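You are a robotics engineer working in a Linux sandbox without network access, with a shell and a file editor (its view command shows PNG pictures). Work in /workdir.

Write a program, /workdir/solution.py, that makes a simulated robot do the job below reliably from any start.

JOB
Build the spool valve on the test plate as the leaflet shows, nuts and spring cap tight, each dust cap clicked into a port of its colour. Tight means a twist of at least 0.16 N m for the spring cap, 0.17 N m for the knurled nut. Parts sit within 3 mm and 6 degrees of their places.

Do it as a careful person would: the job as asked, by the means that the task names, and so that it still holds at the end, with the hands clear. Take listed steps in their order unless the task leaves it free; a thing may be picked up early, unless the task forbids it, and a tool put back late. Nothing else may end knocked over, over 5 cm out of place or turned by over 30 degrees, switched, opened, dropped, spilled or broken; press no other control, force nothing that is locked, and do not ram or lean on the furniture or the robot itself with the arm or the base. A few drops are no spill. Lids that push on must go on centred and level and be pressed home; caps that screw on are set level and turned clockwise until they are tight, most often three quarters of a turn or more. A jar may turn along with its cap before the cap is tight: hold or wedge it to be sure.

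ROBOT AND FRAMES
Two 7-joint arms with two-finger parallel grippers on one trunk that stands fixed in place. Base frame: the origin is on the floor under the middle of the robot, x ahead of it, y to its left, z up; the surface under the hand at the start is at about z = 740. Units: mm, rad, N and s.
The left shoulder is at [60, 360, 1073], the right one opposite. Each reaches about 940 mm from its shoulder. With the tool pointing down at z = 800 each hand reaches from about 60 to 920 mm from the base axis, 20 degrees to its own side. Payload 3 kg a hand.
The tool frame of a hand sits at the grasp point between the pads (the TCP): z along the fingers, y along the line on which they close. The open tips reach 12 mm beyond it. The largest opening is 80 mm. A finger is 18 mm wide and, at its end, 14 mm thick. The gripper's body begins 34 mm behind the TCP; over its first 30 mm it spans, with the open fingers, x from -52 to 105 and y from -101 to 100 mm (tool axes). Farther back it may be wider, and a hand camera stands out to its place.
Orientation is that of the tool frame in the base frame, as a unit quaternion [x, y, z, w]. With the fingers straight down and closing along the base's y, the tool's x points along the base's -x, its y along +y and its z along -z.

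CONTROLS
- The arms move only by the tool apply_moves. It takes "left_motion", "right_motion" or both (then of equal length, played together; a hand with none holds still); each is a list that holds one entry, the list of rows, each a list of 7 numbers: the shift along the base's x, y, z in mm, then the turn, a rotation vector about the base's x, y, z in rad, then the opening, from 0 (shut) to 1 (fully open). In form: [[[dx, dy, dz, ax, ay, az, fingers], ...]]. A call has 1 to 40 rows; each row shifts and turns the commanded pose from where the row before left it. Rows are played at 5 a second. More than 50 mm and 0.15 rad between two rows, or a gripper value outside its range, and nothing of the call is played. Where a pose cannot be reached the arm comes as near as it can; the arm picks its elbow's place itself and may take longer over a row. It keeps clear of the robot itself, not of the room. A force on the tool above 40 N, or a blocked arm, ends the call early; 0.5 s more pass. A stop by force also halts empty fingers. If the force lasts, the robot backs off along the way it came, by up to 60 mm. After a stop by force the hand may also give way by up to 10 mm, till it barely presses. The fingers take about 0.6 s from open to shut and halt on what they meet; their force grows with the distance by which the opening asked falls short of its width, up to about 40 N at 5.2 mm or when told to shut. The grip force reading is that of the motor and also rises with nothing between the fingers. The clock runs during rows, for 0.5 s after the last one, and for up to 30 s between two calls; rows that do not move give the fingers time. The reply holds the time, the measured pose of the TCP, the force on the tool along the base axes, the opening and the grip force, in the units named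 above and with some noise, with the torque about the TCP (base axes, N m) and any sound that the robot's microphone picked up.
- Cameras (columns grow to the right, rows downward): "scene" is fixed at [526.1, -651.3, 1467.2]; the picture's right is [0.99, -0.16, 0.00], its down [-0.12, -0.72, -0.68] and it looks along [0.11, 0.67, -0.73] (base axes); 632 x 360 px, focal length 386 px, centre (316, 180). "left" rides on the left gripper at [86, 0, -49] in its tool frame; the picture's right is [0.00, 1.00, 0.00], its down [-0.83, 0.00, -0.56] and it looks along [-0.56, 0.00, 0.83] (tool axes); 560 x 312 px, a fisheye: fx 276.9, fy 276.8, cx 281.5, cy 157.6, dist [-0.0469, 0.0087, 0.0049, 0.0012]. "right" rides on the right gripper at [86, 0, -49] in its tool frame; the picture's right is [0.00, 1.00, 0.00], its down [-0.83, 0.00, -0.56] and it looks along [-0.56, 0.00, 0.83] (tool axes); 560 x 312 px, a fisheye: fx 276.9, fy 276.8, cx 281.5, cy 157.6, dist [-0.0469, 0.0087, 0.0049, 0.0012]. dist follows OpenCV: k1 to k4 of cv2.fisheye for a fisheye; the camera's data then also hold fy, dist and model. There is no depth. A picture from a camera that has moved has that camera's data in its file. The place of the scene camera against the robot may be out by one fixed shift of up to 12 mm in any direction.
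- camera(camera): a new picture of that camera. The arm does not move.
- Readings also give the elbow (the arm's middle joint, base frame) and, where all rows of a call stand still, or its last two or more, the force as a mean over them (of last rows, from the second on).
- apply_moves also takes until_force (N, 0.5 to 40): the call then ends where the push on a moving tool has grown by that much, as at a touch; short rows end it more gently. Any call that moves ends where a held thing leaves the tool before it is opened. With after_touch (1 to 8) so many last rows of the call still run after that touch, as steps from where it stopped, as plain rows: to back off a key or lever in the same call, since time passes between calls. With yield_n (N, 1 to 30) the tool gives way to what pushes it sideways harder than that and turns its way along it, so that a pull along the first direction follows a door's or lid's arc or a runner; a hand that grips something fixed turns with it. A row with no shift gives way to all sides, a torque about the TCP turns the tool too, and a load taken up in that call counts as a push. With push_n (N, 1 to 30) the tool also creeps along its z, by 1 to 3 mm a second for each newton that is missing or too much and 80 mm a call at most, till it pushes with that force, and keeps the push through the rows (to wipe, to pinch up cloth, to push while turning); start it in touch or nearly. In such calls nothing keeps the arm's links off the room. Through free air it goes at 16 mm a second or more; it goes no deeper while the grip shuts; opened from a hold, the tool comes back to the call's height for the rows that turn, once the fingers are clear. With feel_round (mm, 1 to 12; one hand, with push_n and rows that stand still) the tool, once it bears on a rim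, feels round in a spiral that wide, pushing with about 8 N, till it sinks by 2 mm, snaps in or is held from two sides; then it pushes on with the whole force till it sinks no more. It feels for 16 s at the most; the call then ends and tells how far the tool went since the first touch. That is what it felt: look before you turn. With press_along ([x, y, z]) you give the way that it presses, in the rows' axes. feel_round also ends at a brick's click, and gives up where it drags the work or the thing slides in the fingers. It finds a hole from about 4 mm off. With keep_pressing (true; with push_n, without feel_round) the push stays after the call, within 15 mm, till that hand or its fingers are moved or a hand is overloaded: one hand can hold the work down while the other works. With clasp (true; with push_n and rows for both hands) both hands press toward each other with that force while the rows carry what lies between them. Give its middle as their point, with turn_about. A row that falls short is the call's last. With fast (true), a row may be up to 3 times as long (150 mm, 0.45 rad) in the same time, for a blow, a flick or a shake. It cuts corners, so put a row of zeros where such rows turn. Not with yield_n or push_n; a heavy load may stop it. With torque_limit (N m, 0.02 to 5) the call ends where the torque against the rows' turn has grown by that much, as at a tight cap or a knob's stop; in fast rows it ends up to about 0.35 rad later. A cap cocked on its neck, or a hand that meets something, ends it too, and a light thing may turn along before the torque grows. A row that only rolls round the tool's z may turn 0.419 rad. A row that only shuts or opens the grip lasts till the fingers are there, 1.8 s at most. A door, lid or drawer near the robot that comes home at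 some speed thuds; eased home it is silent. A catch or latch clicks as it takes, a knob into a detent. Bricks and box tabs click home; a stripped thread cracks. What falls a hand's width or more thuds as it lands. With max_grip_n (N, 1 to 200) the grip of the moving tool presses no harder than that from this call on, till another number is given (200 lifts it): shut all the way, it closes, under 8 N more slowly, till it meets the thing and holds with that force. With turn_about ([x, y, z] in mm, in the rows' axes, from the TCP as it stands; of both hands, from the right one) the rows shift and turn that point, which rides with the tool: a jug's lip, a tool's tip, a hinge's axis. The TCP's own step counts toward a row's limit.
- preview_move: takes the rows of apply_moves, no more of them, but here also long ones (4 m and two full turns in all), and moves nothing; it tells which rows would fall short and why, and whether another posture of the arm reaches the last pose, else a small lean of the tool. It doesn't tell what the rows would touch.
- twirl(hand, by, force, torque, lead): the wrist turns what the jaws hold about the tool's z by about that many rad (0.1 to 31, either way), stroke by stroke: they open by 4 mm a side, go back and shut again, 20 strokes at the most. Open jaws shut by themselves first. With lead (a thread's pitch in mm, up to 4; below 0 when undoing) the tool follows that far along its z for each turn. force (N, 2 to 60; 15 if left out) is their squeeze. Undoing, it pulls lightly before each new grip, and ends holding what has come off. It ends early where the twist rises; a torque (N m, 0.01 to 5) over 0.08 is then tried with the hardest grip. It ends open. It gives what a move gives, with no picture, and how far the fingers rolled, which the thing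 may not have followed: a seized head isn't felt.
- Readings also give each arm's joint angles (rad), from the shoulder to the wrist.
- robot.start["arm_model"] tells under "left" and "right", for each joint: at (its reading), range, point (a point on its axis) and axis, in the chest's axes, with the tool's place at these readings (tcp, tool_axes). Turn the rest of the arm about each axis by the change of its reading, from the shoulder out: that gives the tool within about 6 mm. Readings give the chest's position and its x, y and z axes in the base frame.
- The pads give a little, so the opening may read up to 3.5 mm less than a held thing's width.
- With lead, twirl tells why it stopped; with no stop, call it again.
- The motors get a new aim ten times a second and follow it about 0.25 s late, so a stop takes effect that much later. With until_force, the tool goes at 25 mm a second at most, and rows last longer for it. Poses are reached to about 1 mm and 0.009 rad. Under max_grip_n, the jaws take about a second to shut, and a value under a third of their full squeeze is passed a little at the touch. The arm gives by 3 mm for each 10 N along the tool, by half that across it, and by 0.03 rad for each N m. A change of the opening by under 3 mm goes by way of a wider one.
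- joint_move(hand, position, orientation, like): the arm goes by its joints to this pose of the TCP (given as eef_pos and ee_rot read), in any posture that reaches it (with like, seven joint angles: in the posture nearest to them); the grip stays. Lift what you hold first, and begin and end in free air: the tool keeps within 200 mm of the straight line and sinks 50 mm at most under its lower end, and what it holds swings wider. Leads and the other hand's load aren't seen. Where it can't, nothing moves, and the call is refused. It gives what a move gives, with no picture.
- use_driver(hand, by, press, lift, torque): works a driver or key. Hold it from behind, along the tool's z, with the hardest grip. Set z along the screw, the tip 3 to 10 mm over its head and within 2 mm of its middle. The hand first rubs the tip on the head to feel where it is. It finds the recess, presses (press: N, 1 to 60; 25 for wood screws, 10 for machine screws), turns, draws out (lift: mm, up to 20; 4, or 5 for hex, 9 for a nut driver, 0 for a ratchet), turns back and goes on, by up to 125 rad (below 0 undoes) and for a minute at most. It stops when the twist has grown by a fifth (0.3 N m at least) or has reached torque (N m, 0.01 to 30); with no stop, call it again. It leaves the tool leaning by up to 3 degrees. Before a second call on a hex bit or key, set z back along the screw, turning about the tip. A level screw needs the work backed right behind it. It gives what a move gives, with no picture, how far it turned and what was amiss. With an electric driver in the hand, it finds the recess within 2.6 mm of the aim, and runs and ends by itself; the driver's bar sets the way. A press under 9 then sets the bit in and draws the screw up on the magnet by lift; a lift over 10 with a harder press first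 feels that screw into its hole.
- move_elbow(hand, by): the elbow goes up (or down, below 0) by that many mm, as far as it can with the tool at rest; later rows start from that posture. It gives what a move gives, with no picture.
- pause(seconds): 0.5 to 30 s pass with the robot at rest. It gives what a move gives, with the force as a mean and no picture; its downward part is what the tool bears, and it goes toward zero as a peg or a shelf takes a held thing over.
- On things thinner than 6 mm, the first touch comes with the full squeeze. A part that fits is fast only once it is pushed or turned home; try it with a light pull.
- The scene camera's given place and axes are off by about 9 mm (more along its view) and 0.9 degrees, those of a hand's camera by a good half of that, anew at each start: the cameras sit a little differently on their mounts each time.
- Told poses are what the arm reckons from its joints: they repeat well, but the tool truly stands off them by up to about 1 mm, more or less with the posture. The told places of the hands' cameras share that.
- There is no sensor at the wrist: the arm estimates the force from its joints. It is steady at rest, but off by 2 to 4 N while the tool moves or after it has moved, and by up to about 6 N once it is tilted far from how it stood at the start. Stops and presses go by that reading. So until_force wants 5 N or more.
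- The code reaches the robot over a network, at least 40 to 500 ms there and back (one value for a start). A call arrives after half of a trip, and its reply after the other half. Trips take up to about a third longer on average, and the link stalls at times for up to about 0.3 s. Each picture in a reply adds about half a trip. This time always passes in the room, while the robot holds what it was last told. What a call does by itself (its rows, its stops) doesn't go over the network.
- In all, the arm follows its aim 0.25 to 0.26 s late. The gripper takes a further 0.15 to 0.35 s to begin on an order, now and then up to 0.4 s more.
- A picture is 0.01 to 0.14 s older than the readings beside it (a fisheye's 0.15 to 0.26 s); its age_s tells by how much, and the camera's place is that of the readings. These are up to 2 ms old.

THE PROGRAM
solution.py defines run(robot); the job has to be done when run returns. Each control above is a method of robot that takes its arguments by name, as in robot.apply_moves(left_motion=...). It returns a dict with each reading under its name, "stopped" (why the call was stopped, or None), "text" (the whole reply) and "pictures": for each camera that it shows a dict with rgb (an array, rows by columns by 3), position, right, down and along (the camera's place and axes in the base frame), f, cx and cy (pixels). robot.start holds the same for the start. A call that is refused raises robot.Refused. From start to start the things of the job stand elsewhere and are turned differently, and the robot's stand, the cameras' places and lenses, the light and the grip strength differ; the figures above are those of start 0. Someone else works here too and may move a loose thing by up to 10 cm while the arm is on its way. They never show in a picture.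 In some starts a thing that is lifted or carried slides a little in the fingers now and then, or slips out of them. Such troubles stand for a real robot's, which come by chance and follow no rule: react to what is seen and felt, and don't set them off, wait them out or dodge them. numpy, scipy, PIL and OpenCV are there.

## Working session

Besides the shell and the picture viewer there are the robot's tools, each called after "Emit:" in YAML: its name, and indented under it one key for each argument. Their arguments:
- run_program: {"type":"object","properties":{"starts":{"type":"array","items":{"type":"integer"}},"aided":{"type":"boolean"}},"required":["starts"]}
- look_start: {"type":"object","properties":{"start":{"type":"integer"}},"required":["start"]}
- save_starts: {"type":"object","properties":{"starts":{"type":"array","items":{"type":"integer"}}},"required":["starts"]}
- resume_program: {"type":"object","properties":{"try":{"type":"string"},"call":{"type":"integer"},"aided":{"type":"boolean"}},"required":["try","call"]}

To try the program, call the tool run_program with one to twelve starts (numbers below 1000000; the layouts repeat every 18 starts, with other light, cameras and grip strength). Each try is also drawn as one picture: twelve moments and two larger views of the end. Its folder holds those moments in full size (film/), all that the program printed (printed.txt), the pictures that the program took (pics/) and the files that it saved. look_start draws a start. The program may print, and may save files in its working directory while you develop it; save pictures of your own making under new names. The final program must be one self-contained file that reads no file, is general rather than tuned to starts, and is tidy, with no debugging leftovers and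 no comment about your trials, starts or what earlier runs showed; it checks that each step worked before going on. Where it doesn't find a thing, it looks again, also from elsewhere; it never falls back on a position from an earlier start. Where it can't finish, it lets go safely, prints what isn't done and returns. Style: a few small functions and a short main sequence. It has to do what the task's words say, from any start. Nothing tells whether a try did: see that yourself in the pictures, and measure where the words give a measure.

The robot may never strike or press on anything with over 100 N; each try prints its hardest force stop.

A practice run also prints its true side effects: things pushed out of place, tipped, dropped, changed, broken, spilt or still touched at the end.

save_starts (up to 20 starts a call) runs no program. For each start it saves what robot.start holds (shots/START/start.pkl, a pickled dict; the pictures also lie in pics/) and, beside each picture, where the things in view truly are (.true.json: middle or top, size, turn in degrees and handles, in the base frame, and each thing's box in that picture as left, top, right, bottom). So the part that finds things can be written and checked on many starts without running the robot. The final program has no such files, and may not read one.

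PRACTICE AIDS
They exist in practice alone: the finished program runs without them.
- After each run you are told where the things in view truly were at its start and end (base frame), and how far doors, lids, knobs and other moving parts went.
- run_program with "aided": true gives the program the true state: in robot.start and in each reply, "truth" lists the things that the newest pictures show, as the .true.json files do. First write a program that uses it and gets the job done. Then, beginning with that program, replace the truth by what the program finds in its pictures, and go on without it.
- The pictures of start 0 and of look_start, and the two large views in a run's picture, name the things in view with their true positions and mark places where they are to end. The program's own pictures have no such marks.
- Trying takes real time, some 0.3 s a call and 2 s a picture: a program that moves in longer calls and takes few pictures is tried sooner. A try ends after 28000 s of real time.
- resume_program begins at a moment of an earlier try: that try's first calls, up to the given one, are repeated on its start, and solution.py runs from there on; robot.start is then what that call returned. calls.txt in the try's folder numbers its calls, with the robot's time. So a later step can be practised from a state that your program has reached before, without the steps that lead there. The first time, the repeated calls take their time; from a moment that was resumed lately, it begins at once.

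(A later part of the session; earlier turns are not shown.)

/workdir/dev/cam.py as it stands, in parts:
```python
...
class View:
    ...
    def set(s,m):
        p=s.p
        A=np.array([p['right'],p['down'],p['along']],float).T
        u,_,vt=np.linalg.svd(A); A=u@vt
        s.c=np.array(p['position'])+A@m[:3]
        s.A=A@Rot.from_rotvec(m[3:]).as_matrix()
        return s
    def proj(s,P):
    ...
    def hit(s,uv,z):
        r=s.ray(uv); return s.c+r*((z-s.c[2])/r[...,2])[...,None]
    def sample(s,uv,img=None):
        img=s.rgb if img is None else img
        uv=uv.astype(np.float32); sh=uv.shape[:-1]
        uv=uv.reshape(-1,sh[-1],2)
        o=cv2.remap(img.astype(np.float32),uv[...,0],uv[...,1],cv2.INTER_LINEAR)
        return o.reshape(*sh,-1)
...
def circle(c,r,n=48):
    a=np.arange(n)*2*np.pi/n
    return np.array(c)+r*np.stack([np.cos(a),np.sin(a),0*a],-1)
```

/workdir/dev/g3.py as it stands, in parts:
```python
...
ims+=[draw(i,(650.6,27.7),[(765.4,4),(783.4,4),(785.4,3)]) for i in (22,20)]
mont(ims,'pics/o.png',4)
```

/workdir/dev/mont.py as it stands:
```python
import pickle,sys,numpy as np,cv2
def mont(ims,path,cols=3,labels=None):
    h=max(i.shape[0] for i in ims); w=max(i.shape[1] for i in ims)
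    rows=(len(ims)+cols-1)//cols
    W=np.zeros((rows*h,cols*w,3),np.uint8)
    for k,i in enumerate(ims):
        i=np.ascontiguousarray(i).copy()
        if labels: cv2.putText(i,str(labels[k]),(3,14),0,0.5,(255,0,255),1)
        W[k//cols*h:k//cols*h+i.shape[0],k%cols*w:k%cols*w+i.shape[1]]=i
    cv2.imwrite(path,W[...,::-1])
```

```bash
cd /workdir; cat runs/005_start0/printed.txt | cut -c1-700 | head -50; python3 -c "
import sys; sys.path.insert(0,'dev')
from mont import *
S=pickle.load(open('runs/005_start0/shots.pkl','rb'))
mont([cv2.resize(s['rgb'][::-1,::-1],None,fx=1.5,fy=1.5,interpolation=cv2.INTER_CUBIC) for s in S[:4]]+[(255*(cv2.resize(s['rgb'][::-1,::-1][:104,140:420],None,fx=3,fy=3,interpolation=cv2.INTER_CUBIC)/255)**.5).astype(np.uint8) for s in S[4:]],'pics/m0.png',2)
"
```

```text
go left [ 450  400 1080] -> [ 449.9  399.3 1079.8] stop None []
go right [650 -30 900] -> [649.3 -30.1 900.2] stop None []
pause [649.4 -30.  900.4]
pause [649.4 -30.  900.4]
[0 0 0 0 0 0] -> [0. 0. 0.] [0. 0. 0.] [649.4 -30.  900.4] [1.7, 0.3, -1.7] 7.4
[0 0 0 0 0 0] -> [0. 0. 0.] [0. 0. 0.] [649.4 -30.  900.4] [2.0, 0.2, -1.9] 8.2
[0.3 0.  0.  0.  0.  0. ] -> [0. 0. 0.] [0. 0. 0.] [649.4 -30.  900.4] [1.7, 0.0, -1.9] 8.9
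[0.3 0.  0.  0.  0.  0. ] -> [0. 0. 0.] [0. 0. 0.] [649.4 -30.  900.4] [1.9, 0.1, -1.6] 9.7
[0.3 0.  0.  0.  0.  0. ] -> [ 1.  -0.4 -0.1] [0. 0. 2.] [650.4 -30.4 900.3] [1.3, -0.5, -1.3] 10.4
[0.3 0.  0.  0.  0.  0. ] -> [0.  0.  0.2] [0. 0. 0.] [650.4 -30.4 900.5] [1.6, -0.8, -0.8] 11.2
[-0.3  0.   0.   0.   0.   0. ] -> [0.  0.1 0. ] [0. 0. 0.] [650.4 -30.3 900.5] [1.6, -0.8, -0.8] 12.0
[-0.3  0.   0.   0.   0.   0. ] -> [ 0.  -0.1  0. ] [0. 0. 0.] [650.4 -30.4 900.5] [1.6, -1.3, -0.9] 12.7
[-0.3  0.   0.   0.   0.   0. ] -> [-0.9  0.3  0. ] [0. 0. 0.] [649.5 -30.1 900.5] [2.3, -1.7, -0.4] 13.5
[-0.3  0.   0.   0.   0.   0. ] -> [-0.1 -0.1 -0.1] [0. 0. 0.] [649.4 -30.2 900.4] [2.6, -1.4, -0.7] 14.2
[1 0 0 0 0 0] -> [ 1.3 -0.3 -0.4] [0. 0. 0.] [650.7 -30.5 900. ] [1.8, -1.6, -1.2] 15.0
[-1  0  0  0  0  0] -> [-1.   0.6  0.4] [0. 0. 0.] [649.7 -29.9 900.4] [1.4, -0.7, -0.2] 15.8
[3 0 0 0 0 0] -> [ 2.4 -0.6 -0.3] [0. 0. 0.] [652.1 -30.5 900.1] [0.6, 0.2, -1.0] 16.5
[-3  0  0  0  0  0] -> [-2.6  0.4  0.4] [0. 0. 0.] [649.5 -30.1 900.5] [2.2, 0.2, -2.2] 17.3
[0.  0.3 0.  0.  0.  0. ] -> [0.  0.1 0.2] [0. 0. 0.] [649.5 -30.  900.7] [2.8, -0.2, -2.1] 18.0
[0.  0.3 0.  0.  0.  0. ] -> [ 0.   0.  -0.1] [0. 0. 0.] [649.5 -30.  900.6] [2.9, 0.1, -2.4] 18.8
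[0.  0.3 0.  0.  0.  0. ] -> [0.1 1.  0.2] [0. 0. 0.] [649.6 -29.  900.8] [2.9, 0.4, -2.2] 19.5
[ 0.  -0.3  0.   0.   0.   0. ] -> [0.  0.  0.1] [0. 0. 0.] [649.6 -29.  900.9] [2.8, 0.7, -2.2] 20.3
[ 0.  -0.3  0.   0.   0.   0. ] -> [-0.2 -1.   0. ] [ 0.  0. -2.] [649.4 -30.  900.9] [1.5, 0.6, -2.2] 21.1
[ 0.  -0.3  0.   0.   0.   0. ] -> [ 0.   0.1 -0.1] [0. 0. 2.] [649.4 -29.9 900.8] [1.5, 0.5, -2.9] 21.8
[0 1 0 0 0 0] -> [ 0.   1.  -0.3] [0. 0. 0.] [649.4 -28.9 900.5] [0.9, -0.4, -2.6] 22.6
[ 0 -1  0  0  0  0] -> [ 0.3 -1.2  0.1] [0. 0. 0.] [649.7 -30.1 900.6] [1.3, 0.1, -2.5] 23.3
[  0.   0. -10.   0.   0.   0.] -> [-0.5  0.3 -9.6] [0. 0. 0.] [649.2 -29.8 891. ] [1.3, -0.6, -1.1] 24.5
[  0.   0. -10.   0.   0.   0.] -> [  0.2   0.1 -10. ] [0. 0. 0.] [649.4 -29.7 881. ] [1.4, -0.7, 0.3] 25.7
[  0.   0. -10.   0.   0.   0.] -> [  0.2  -0.5 -10.5] [ 0.  0. -2.] [649.6 -30.2 870.5] [2.5, 1.3, -0.4] 26.8
[ 0.  0. 10.  0.  0.  0.] -> [-0.1  0.4 10.8] [0. 0. 2.] [649.5 -29.8 881.3] [0.9, -0.2, -1.1] 28.0
[ 0.  0. 10.  0.  0.  0.] -> [-0.2  0.   9.8] [0. 0. 0.] [649.3 -29.8 891.1] [0.6, -0.6, -2.9] 29.1
[ 0.  0. 10.  0.  0.  0.] -> [ 0.   0.1 10.2] [0. 0. 0.] [649.3 -29.7 901.3] [2.0, -0.9, -1.0] 30.3
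[0.  0.  0.  0.  0.  0.5] -> [ 0.4 -0.5 -0.5] [ -2.02  -0.   503.48] [649.7 -30.2 900.8] [0.4, -0.4, -0.4] 31.7
[0.  0.  0.  0.  0.  0.5] -> [-0.2  0.   0.5] [  5.75  -6.35 496.09] [649.5 -30.2 901.3] [0.8, 2.3, 0.4] 33.0
[ 0.   0.   0.   0.   0.  -0.5] -> [ 0.3 -0.5 -0.3] [  -1.03    2.02 -506.27] [649.8 -30.7 901. ] [2.2, 1.8, 0.0] 34.4
[ 0.   0.   0.   0.   0.  -0.5] -> [ 0.1  0.5 -0.1] [   1.02    2.15 -503.29] [649.9 -30.2 900.9] [0.1, -0.4, -0.8] 35.7
{'stopped': None, 'text': 'right hand would fall short: row 1 (row 1: the arm is stretched; short by 153.0 mm and 0.0 rad; no clear posture reaches the last pose from here)', 'right hand would fall short': 'row 1 (row 1: the arm is stretched; short by 153.0 mm and 0.0 rad; no clear posture reaches the last pose from here)', 'pictures': {}}
{'stopped': None, 'text': 'right hand would fall short: row 2 (row 2: joint 7 at its end (1 is at the shoulder); short by 0.0 mm and 0.332 rad; another posture of the arm reaches the last pose)', 'right hand would fall short': 'row 2 (row 2: joint 7 at its end (1 is at the shoulder); short by 0.0 mm and 0.332 rad; another posture of the arm reaches the last pose)', 'pictures': {}}
{'stopped': None, 'text': 'every row is in reach', 'every row is in reach': '', 'pictures': {}}
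go right [ 560 -120 1000] -> [ 559.5 -119.6  999.3] stop None []
go left [560 130 960] -> [559.7 130.  960.4] stop None []
go left [ 560  230 1000] -> [559.1 231.  999.5] stop None []
go right [ 560 -120 1000] -> [ 560.2 -119.6  999.8] stop None []
go left [560  30 960] -> [560.1  30.3 960.8] stop None []
go left [ 560  230 1000] -> [ 559.7  228.5 1000.1] stop None []
go right [ 560 -120 1000] -> [ 560.4 -119.8 1000.1] stop None []
[0 0 0 0 0 0] -> [ 0.1 -0.1  0. ] [-0.01 -2.    4.  ] [ 560.5 -119.9 1000.1] [2.3, -0.7, -1.6] 56.1
80.0 0.0
[0. 0. 0. 0. 0. 0.] -> [ 0.   0.  -0.1] [0. 0. 0.] [ 560.5 -119.9 1000. ] [1.9, -0.7, -1.4] 58.4
40.0 0.0
```

View /workdir/pics/m0.png

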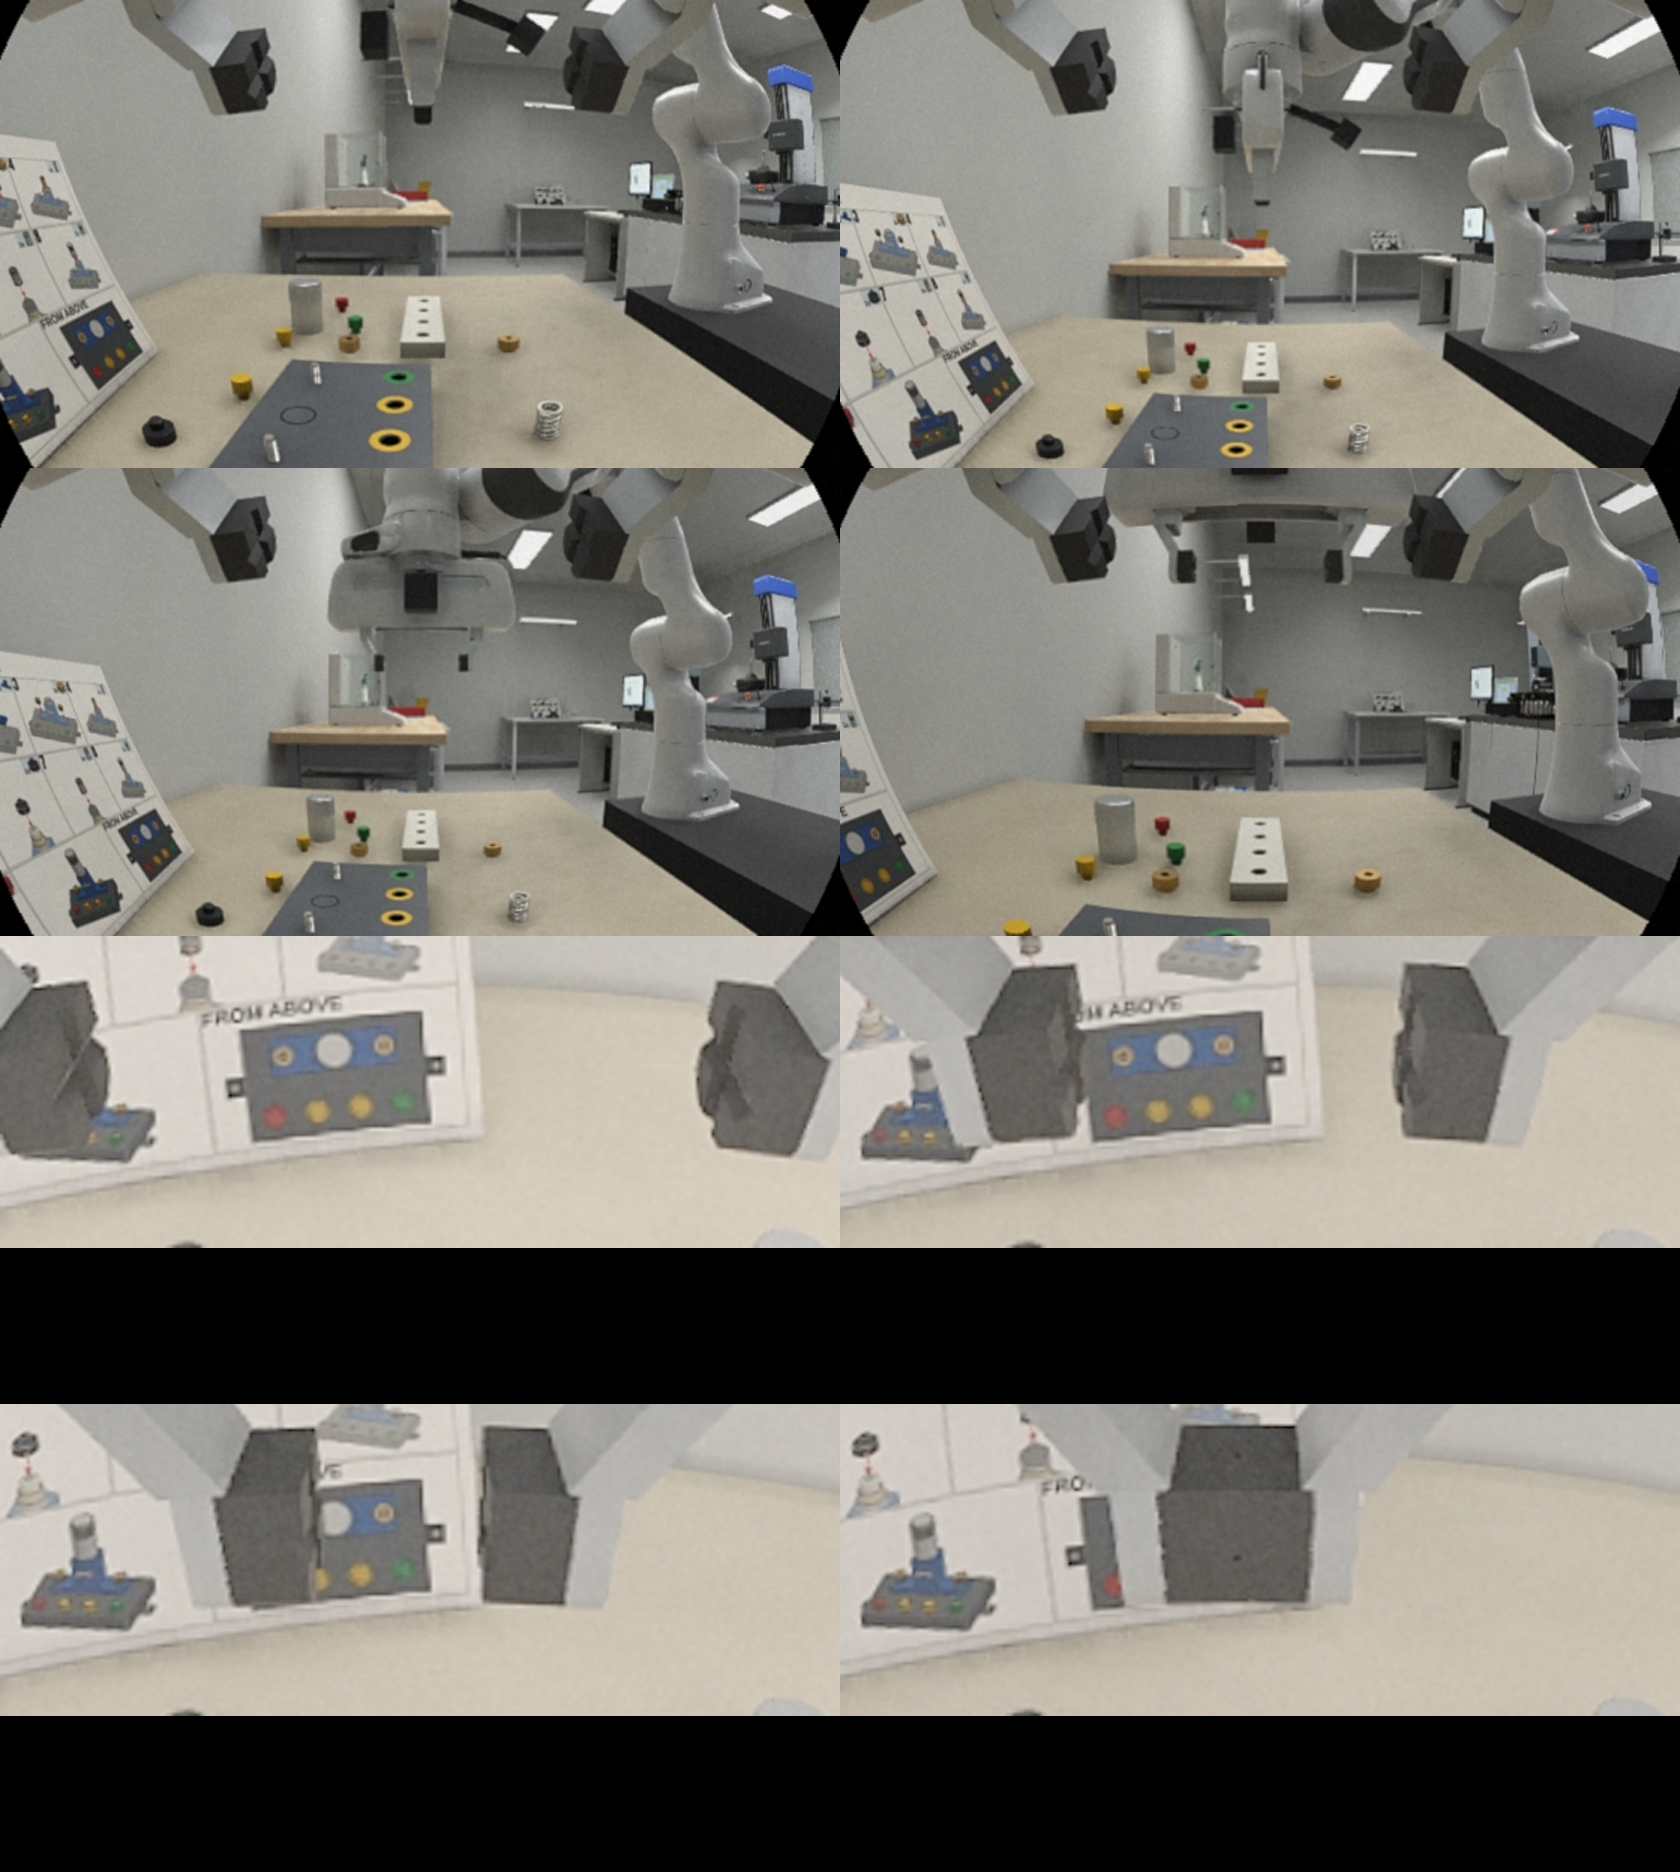

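```bash
cd /workdir; cat > dev/g4.py <<'EOF'
import sys; sys.path.insert(0,'dev')
from cam import *; from mont import mont
S=pickle.load(open('runs/005_start0/shots.pkl','rb'))
ims=[]
for i,ax,off in ((1,0,0),(0,0,0),(2,1,0)):
    s=S[i]; v=View(s); T=np.array(s['r']['right_eef_pos']); R=Rot.from_quat(s['r']['right_ee_rot'])
    k=2
    Z,U=np.meshgrid(np.arange(-280,20,1/k),np.arange(-130,170,1/k),indexing='ij')
    P=np.zeros(Z.shape+(3,)); P[...,2]=Z; P[...,ax]=U
    im=v.sample(v.proj(T+P@R.as_matrix().T)).astype(np.uint8).copy()
    for z in range(-280,20,20): cv2.line(im,(0,(z+280)*k),(12,(z+280)*k),(255,0,0)); cv2.putText(im,str(z),(14,(z+280)*k+4),0,.35,(255,0,0))
    for u in range(-120,170,20): cv2.line(im,((u+130)*k,590),((u+130)*k,600),(255,0,0)); cv2.putText(im,str(u),((u+130)*k-10,586),0,.35,(255,0,0))
    ims.append(im)
mont(ims,'pics/o.png',3)
EOF
python3 dev/g4.py
```

```text
(no output)
```

View /workdir/pics/o.png

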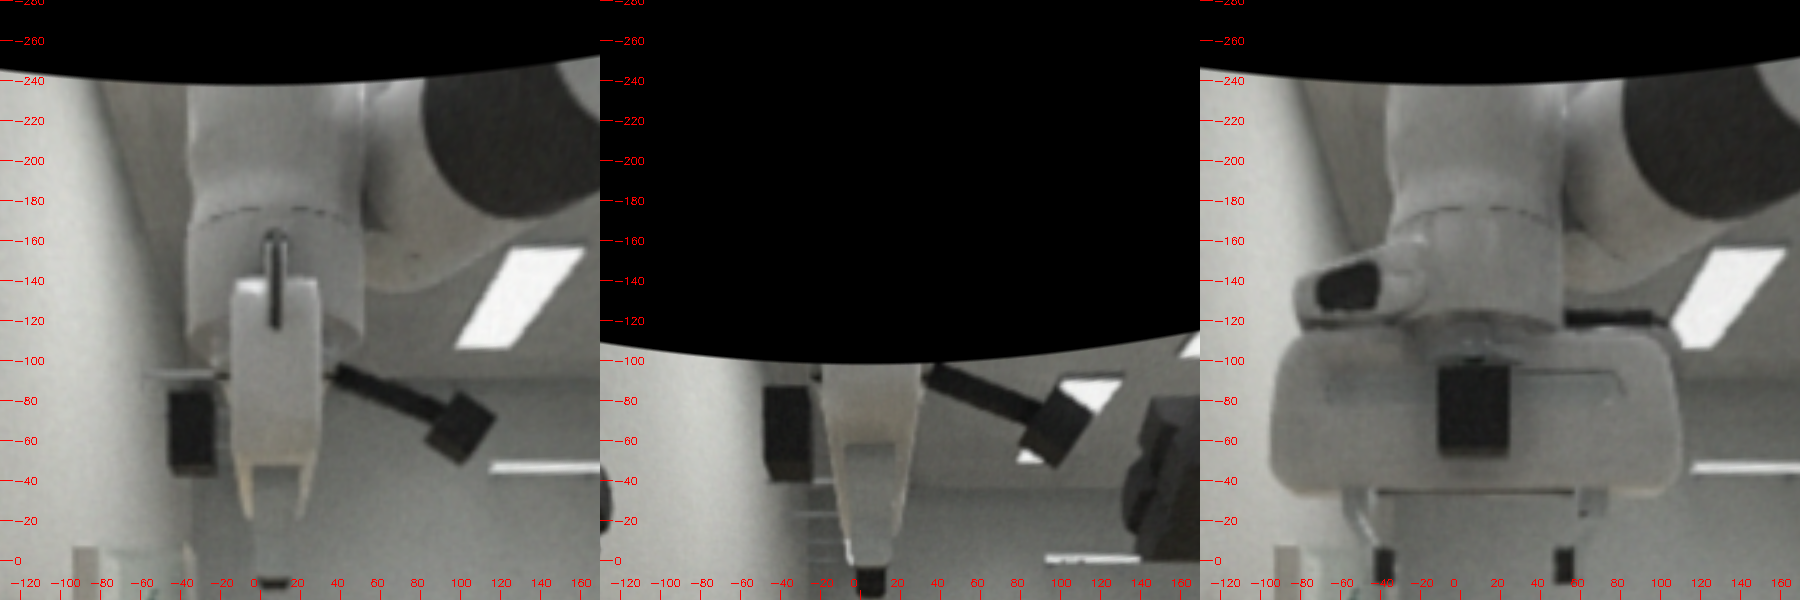

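```bash
cd /workdir; cat > dev/lib1.py <<'EOF'
import pickle, os
DOWN = Rot.from_quat([0, 1, 0, 0])
np.set_printoptions(precision=2, suppress=True, linewidth=170)
def down(yaw=0, pitch=0):
    return Rot.from_euler('z', yaw, degrees=True) * Rot.from_euler('y', -pitch, degrees=True) * DOWN
def ring_blobs(v):
    hsv=cv2.cvtColor(v.rgb,cv2.COLOR_RGB2HSV)
    m=((hsv[...,1]>80)&(hsv[...,2]>45)).astype(np.uint8)
    cs,hi=cv2.findContours(m,cv2.RETR_CCOMP,cv2.CHAIN_APPROX_NONE)
    out=[]
    for c,h in zip(cs,hi[0]):
        if h[3]<0 and len(c)>30 and h[2]>=0:
            P=v.hit(c[:,0].astype(float),765)
            ce=(P.max(0)+P.min(0))/2
            r=np.linalg.norm(P-ce,axis=1)
            if r.std()<1 and 11.5<r.mean()<16: out.append(ce)
    return sorted(out,key=lambda o:-o[1])
def ring_centre(v,c,r,w,dark=False):
    for it in range(2):
        n=48; P=circle(c,r,n); uv=v.proj(P); T=v.proj(P+np.cross([0,0,1],P-c)*0.01)-uv
        N=np.stack([T[:,1],-T[:,0]],-1); N/=np.linalg.norm(N,axis=1,keepdims=True)
        t=np.arange(-w,w+.01,.25)
        prof=v.sample(uv[:,None]+N[:,None]*t[None,:,None])
        if dark: g=prof.sum(2); g=g.max(1,keepdims=True)-g; tt=t
        else: g=np.linalg.norm(prof[:,4:]-prof[:,:-4],axis=2); tt=t[2:-2]
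        wt=np.maximum(g-0.5*g.max(1,keepdims=True),0)
        P=v.hit(uv+N*((wt*tt).sum(1)/(wt.sum(1)+1e-9))[:,None],c[2])
        f=least_squares(lambda x:np.linalg.norm(P[:,:2]-x[:2],axis=1)-x[2],[c[0],c[1],r],loss='soft_l1',f_scale=.1)
        c=np.array([*f.x[:2],c[2]]); w=min(w,3)
    return v.proj(c)
class Hand:
    def __init__(s, rig, name):
        s.rig=rig; s.robot=rig.robot; s.h=name; s.mount=np.zeros(6); s.g=min(1,rig.r[name+'_grip_width']/80)
    def get(s,k): return s.rig.r[s.h+'_'+k]
    @property
    def pos(s): return np.array(s.get('eef_pos'),float)
    @property
    def rot(s): return Rot.from_quat(s.get('ee_rot'))
    @property
    def force(s): return np.array(s.get('ft_force'))
    def log(s,tag):
        r=s.rig.r
        extra=[l for l in r['text'].split('\n') if not l.startswith(('t:','left_','right_','chest','left joints','right joints'))]
        e=(s.rot*DOWN.inv()).as_euler('zyx',degrees=True)
        print(f"{r['t']:.1f} {s.h[0]} {tag}",s.pos,e.round(1),'F',s.get('ft_force'),'T',s.get('torque'),'w',s.get('grip_width'),s.get('finger_force'),r['stopped'] or '',extra or '')
    def play(s,rows,tag=None,**kw):
        s.rig.r=s.robot.apply_moves(**{s.h+'_motion':[[[float(x) for x in r] for r in rows]]},**kw)
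        if tag or s.rig.r['stopped']: s.log(tag)
        return s.rig.r
    def go(s,p,R=None,step=45,tag=None,**kw):
        R=s.rot if R is None else R
        d=np.array(p,float)-s.pos; w=(R*s.rot.inv()).as_rotvec()
        n=int(max(1,np.ceil(np.linalg.norm(d)/step),np.ceil(np.linalg.norm(w)/.14)))
        rows=[list(d/n)+list(w/n)+[s.g]]*n
        for i in range(0,n,40): s.play(rows[i:i+40],tag,**kw)
    def exact(s,p,R,tag=None):
        s.go(p,R,step=15)
        for i in range(3):
            if np.linalg.norm((s.pos-p)[:2])<.35: break
            s.go(p,R)
        if tag: s.log(tag+str(s.pos-p))
    def over(s,p,R,z=930):
        s.go([*s.pos[:2],max(z,s.pos[2])])
        s.go([p[0],p[1],max(z,p[2])],R)
    def grip(s,w,tag=None,**kw):
        s.g=w/80; s.play([[0]*6+[s.g]],tag,**kw)
    def wait(s,t=.5,tag=None):
        s.rig.r=s.robot.pause(seconds=t)
        if tag: s.log(tag)
    def look(s,tag=''):
        s.wait()
        r=s.robot.camera(camera=s.h); p=dict(r['pictures'][s.h]); p.update(tag=tag,hand=s.h,tcp=s.pos,quat=s.rot.as_quat(),mount=s.mount.copy(),truth=r.get('truth'),width=s.get('grip_width'))
        s.rig.shots.append(p)
        for t in r.get('truth') or []: s.rig.seen.append(t)
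        return View(p,s.mount)
    def view(s,tgt,yaw,pitch,dist,tag=''):
        R=down(yaw,pitch); tcp=np.array(tgt)-R.apply([-0.5627,0,0.8266])*dist-R.apply([86,0,-49])
        if np.linalg.norm(tcp[:2]-s.pos[:2])>60: s.over(tcp,R)
        s.go(tcp,R); return s.look(tag)
    def at(s,x,y,z):
        return s.origin+Rot.from_euler('z',s.yaw,degrees=True).apply([x,y,z])
    def calibrate(s,guess):
        v=s.view(guess,0,0,300,'cal0'); b=ring_blobs(v); print(b)
        assert len(b)==4
        d=b[0]-b[3]; s.yaw=np.degrees(np.arctan2(-d[0],d[1])); s.origin=np.mean(b,0); s.origin=s.at(70,0,0)
        M=np.array([[-70,75,0],[-70,25,0],[-70,-25,0],[-70,-75,0],[0,0,0.]]); obs=[]
        sg=1 if s.h=='right' else -1
        x=np.r_[np.zeros(6),s.origin,s.yaw]
        for yaw,pitch,dist in ((0,0,190),(-45,0,190),(45,0,190),(90,0,200),(0,-22,180),(0,15,180)):
            v=s.view(s.at(-45,0,0),s.yaw+sg*yaw,pitch,dist,'cal')
            b=ring_blobs(v)
            for k,m in enumerate(M):
                c=s.at(*m)
                if k<4:
                    if not b: continue
                    c2=min(b,key=lambda q:np.linalg.norm(q-c))
                    if np.linalg.norm(c2-c)>15: continue
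                    sh=c2-c; sh[2]=0
                obs.append((v,k,ring_centre(v,c+sh,13.4 if k<4 else 13.2,3 if k<4 else 4,k==4)))
            def res(x):
                s.origin=x[6:9]; s.yaw=x[9]
                for v in {o[0] for o in obs}: v.set(x[:6]*[1,1,1,.01,.01,.01])
                return np.concatenate([v.proj(s.at(*M[k]))-uv for v,k,uv in obs]+[x[:6]*[.1,.1,.1,.5,.5,.5]])
            f=least_squares(res,x,loss='soft_l1',f_scale=.5); x=f.x; res(x); s.mount=x[:6]*[1,1,1,.01,.01,.01]
            print(s.h,len(obs),x,f.fun[:-6].std())
class Rig:
    def __init__(s,robot):
        s.robot=robot; s.r=robot.start; s.shots=[]; s.seen=list(robot.start.get('truth') or [])
        s.L=Hand(s,'left'); s.R=Hand(s,'right')
    def truth(s,name): return [t for t in s.seen if t['name']==name]
    def save(s):
        pickle.dump(s.shots,open('shots.pkl','wb'))
        pickle.dump({h.h:(h.mount,h.origin,h.yaw) for h in (s.L,s.R) if hasattr(h,'origin')},open('cal.pkl','wb'))
    def load(s,path):
        d=pickle.load(open(path,'rb'))
        for h in (s.L,s.R): h.mount,h.origin,h.yaw=d[h.h]
def park(h): h.over([430,400 if h.h=='left' else -400,1050],down())
def run(robot):
    g=Rig(robot)
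    try: main(g)
    finally: g.save()
EOF
cat > dev/e4.py <<'EOF'
def main(g):
    L,R=g.L,g.R
    park(L); R.calibrate([610,-30,765]); park(R); L.calibrate([610,-30,765])
    c=np.array([733,188,740.])
    L.view(c+[0,0,40],29,0,170,'body'); L.view(c+[0,0,40],-61,0,170,'body'); L.view(c+[0,0,40],-61,25,170,'body')
    L.view([547,187,800],-40,25,150,'sleeve'); L.view([547,187,800],-40,0,150,'sleeve')
    L.view([635,191,800],-70,25,150,'spool'); L.view([635,191,800],-70,0,150,'spool')
    L.over(c,down(29)); L.grip(70); L.exact(c+[0,0,60],down(29),'at body'); L.look('pre')
    L.grip(0,'shut'); L.look('held'); L.go(c+[0,0,190]); L.look('lifted'); L.log('lifted')
EOF
cat dev/cam.py dev/lib1.py dev/e4.py > solution.py
```

```text
(no output)
```

Emit:
run_program:
  starts: [0]
  aided: true

```text
start 0: the program ran to its end; ended at 104 s after 96 calls; force stops 0; side effects: sv body is still touched; picture: runs/006_start0/film.png
truly, at the start (base frame, mm): valve body middle [733.0, 188.0, 779.0], turned 119.0 degrees; bronze sleeve middle [547.0, 187.0, 784.0], turned 90.0 degrees; passed spool middle [635.0, 191.0, 790.0], turned -74.0 degrees; spring seat middle [765.0, 2.0, 750.0], turned 171.0 degrees; coil spring middle [463.0, -40.0, 753.0], turned -114.0 degrees; spring cap middle [717.0, -289.0, 775.0], turned -52.0 degrees; knurled nut middle [647.0, -223.0, 748.0], turned 160.0 degrees; knurled nut middle [461.0, -223.0, 748.0], turned 9.0 degrees; red dust cap middle [686.0, -380.0, 751.0], turned -99.0 degrees; yellow dust cap middle [724.0, -87.0, 751.0], turned -162.0 degrees; yellow dust cap middle [728.0, -226.0, 751.0], turned 34.0 degrees; green dust cap middle [649.0, -286.0, 751.0], turned -171.0 degrees; plug holder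 middle [561.0, -305.0, 750.0], turned -90.0 degrees; leaflet middle [934.0, 65.0, 873.0], turned -80.0 degrees
truly, at the end (base frame, mm): valve body middle [733.0, 187.0, 909.0], turned 119.0 degrees; bronze sleeve middle [547.0, 187.0, 784.0], turned 90.0 degrees; passed spool middle [635.0, 191.0, 790.0], turned -74.0 degrees; spring seat middle [765.0, 2.0, 750.0], turned 171.0 degrees; coil spring middle [463.0, -40.0, 753.0], turned -114.0 degrees; spring cap middle [717.0, -289.0, 775.0], turned -52.0 degrees; knurled nut middle [647.0, -223.0, 748.0], turned 160.0 degrees; knurled nut middle [461.0, -223.0, 748.0], turned 9.0 degrees; red dust cap middle [686.0, -380.0, 751.0], turned -99.0 degrees; yellow dust cap middle [724.0, -87.0, 751.0], turned -162.0 degrees; yellow dust cap middle [728.0, -226.0, 751.0], turned 34.0 degrees; green dust cap middle [649.0, -286.0, 751.0], turned -171.0 degrees; leaflet middle [934.0, 65.0, 873.0], turned -80.0 degrees; plug holder middle [561.0, -305.0, 750.0], turned -90.0 degrees
[array([579.13,  45.74, 765.  ]), array([579.19,  -4.07, 765.  ]), array([578.63, -54.24, 765.  ]), array([ 577.91, -103.92,  765.  ])]
right 5 [ -0.    -0.     0.    -0.19  -0.03  -0.02 650.06 -29.3  765.08  -0.58] 0.03538623944169893
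right 10 [ -1.32   0.24   0.19  -0.26  -0.01   0.06 650.46 -30.65 765.18  -0.66] 0.04117666618874689
right 15 [ -1.48   0.56  -0.4   -0.36   0.02   0.13 650.5  -30.82 765.86  -0.68] 0.07996248319762086
right 20 [ -1.56   0.45  -0.39  -0.43   0.05   0.06 650.56 -30.81 765.82  -0.62] 0.09200652724855601
right 25 [ -1.74   0.59  -0.55  -0.44   0.13  -0.01 650.57 -30.73 766.05  -0.57] 0.11872837104306382
right 30 [ -1.9    0.61  -0.22  -0.34   0.22  -0.21 650.55 -30.62 765.68  -0.45] 0.13678929031564893
[array([580.33,  40.7 , 765.  ]), array([580.59,  -8.19, 765.  ]), array([580.69, -58.29, 765.  ]), array([ 580.23, -107.95,  765.  ])]
left 5 [  0.     0.    -0.     0.04   0.57   0.36 651.55 -30.45 762.61  -0.33] 0.11167814840906816
left 10 [  0.83  -0.35  -0.23   0.1    0.96   0.48 651.01 -28.89 762.61  -0.39] 0.07447973441341375
left 15 [  0.66  -1.06   0.17   0.07   0.93   0.73 650.79 -29.39 762.04  -0.56] 0.1766339005258976
left 20 [  0.83  -1.16   0.02  -0.04   0.82   0.81 650.81 -29.51 762.23  -0.63] 0.18861386896110743
left 25 [  0.48   1.13  -3.32  -0.04   1.     0.65 650.82 -29.43 766.29  -0.49] 0.1923499260624191
left 30 [  0.28   1.14  -3.09   0.03   1.1    0.53 650.81 -29.38 766.04  -0.41] 0.18443936798052907
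97.3 l at body[0.3 0.7 0.4] [733.3 188.7 800.4] [29.3  0.  -0. ] F [0.3, -0.1, -1.2] T [-0.11, 0.08, 0.17] w 70.0 0.1  
100.3 l shut [733.3 188.6 800.2] [29.2  0.  -0. ] F [-0.2, 1.2, -1.7] T [-0.22, 0.12, 0.05] w 43.9 39.6  
103.7 l lifted [733.1 187.8 930. ] [29.2 -0.  -0.1] F [-1.7, 0.0, -4.1] T [0.1, -0.12, 0.16] w 43.9 39.9
```

```bash
cd /workdir; cat > dev/g5.py <<'EOF'
import sys; sys.path.insert(0,'dev')
from cam import *; from mont import mont
np.set_printoptions(precision=2,suppress=True,linewidth=160)
S=pickle.load(open('runs/006_start0/shots.pkl','rb'))[14:]
print([s['tag'] for s in S])
def draw(i,c,pts,half=100,k=2.5):
    v=View(S[i],S[i]['mount'])
    u=np.round(v.proj(c)).astype(int)
    M=np.array([[k,0,-k*(u[0]-half)],[0,k,-k*(u[1]-half)]],float)
    im=cv2.warpAffine(v.rgb,M,(int(2*half*k),)*2,flags=cv2.INTER_CUBIC)
    im=(255*(im/255)**.7).astype(np.uint8)
    for p in v.proj(pts)@M[:,:2].T+M[:,2]: cv2.circle(im,tuple(np.round(p).astype(int).tolist()),1,(255,0,0),-1)
    return im[::-1,::-1]
def rect(a,b,z):
    t=np.linspace(-1,1,12)
    return np.array([(a*u,b*s,z) for u in t for s in (-1,1)]+[(a*s,b*u,z) for u in t for s in (-1,1)])
B=np.vstack([rect(72,22,0),rect(72,22,8),rect(22,22,68),circle([58,0,8],4.5,12),circle([-58,0,8],4.5,12),circle([0,0,78],18,24),circle([0,0,78],14.5,24)])
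c=np.array([733,188,740.5]); B=Rot.from_euler('z',119,degrees=True).apply(B)+c
ims=[draw(i,c+[0,0,35],B) for i in (0,1,2)]
c=np.array([547,187,740.5]); P=np.vstack([circle([0,0,z],r,24) for z,r in ((88,14),(88,11.5),(0,14))])+c
ims+=[draw(i,c+[0,0,50],P) for i in (4,)]
c=np.array([635,191,740.5]); P=np.vstack([circle([0,0,z],r,24) for z,r in ((100,5),(98,11),(0,11))])+c
ims+=[draw(i,c+[0,0,55],P) for i in (5,6)]
mont(ims,'pics/o.png',3)
mont([s['rgb'][::-1,::-1] for s in S[7:]],'pics/m0.png',3)
EOF
python3 dev/g5.py
```

```text
['body', 'body', 'body', 'sleeve', 'sleeve', 'spool', 'spool', 'pre', 'held', 'lifted']
```

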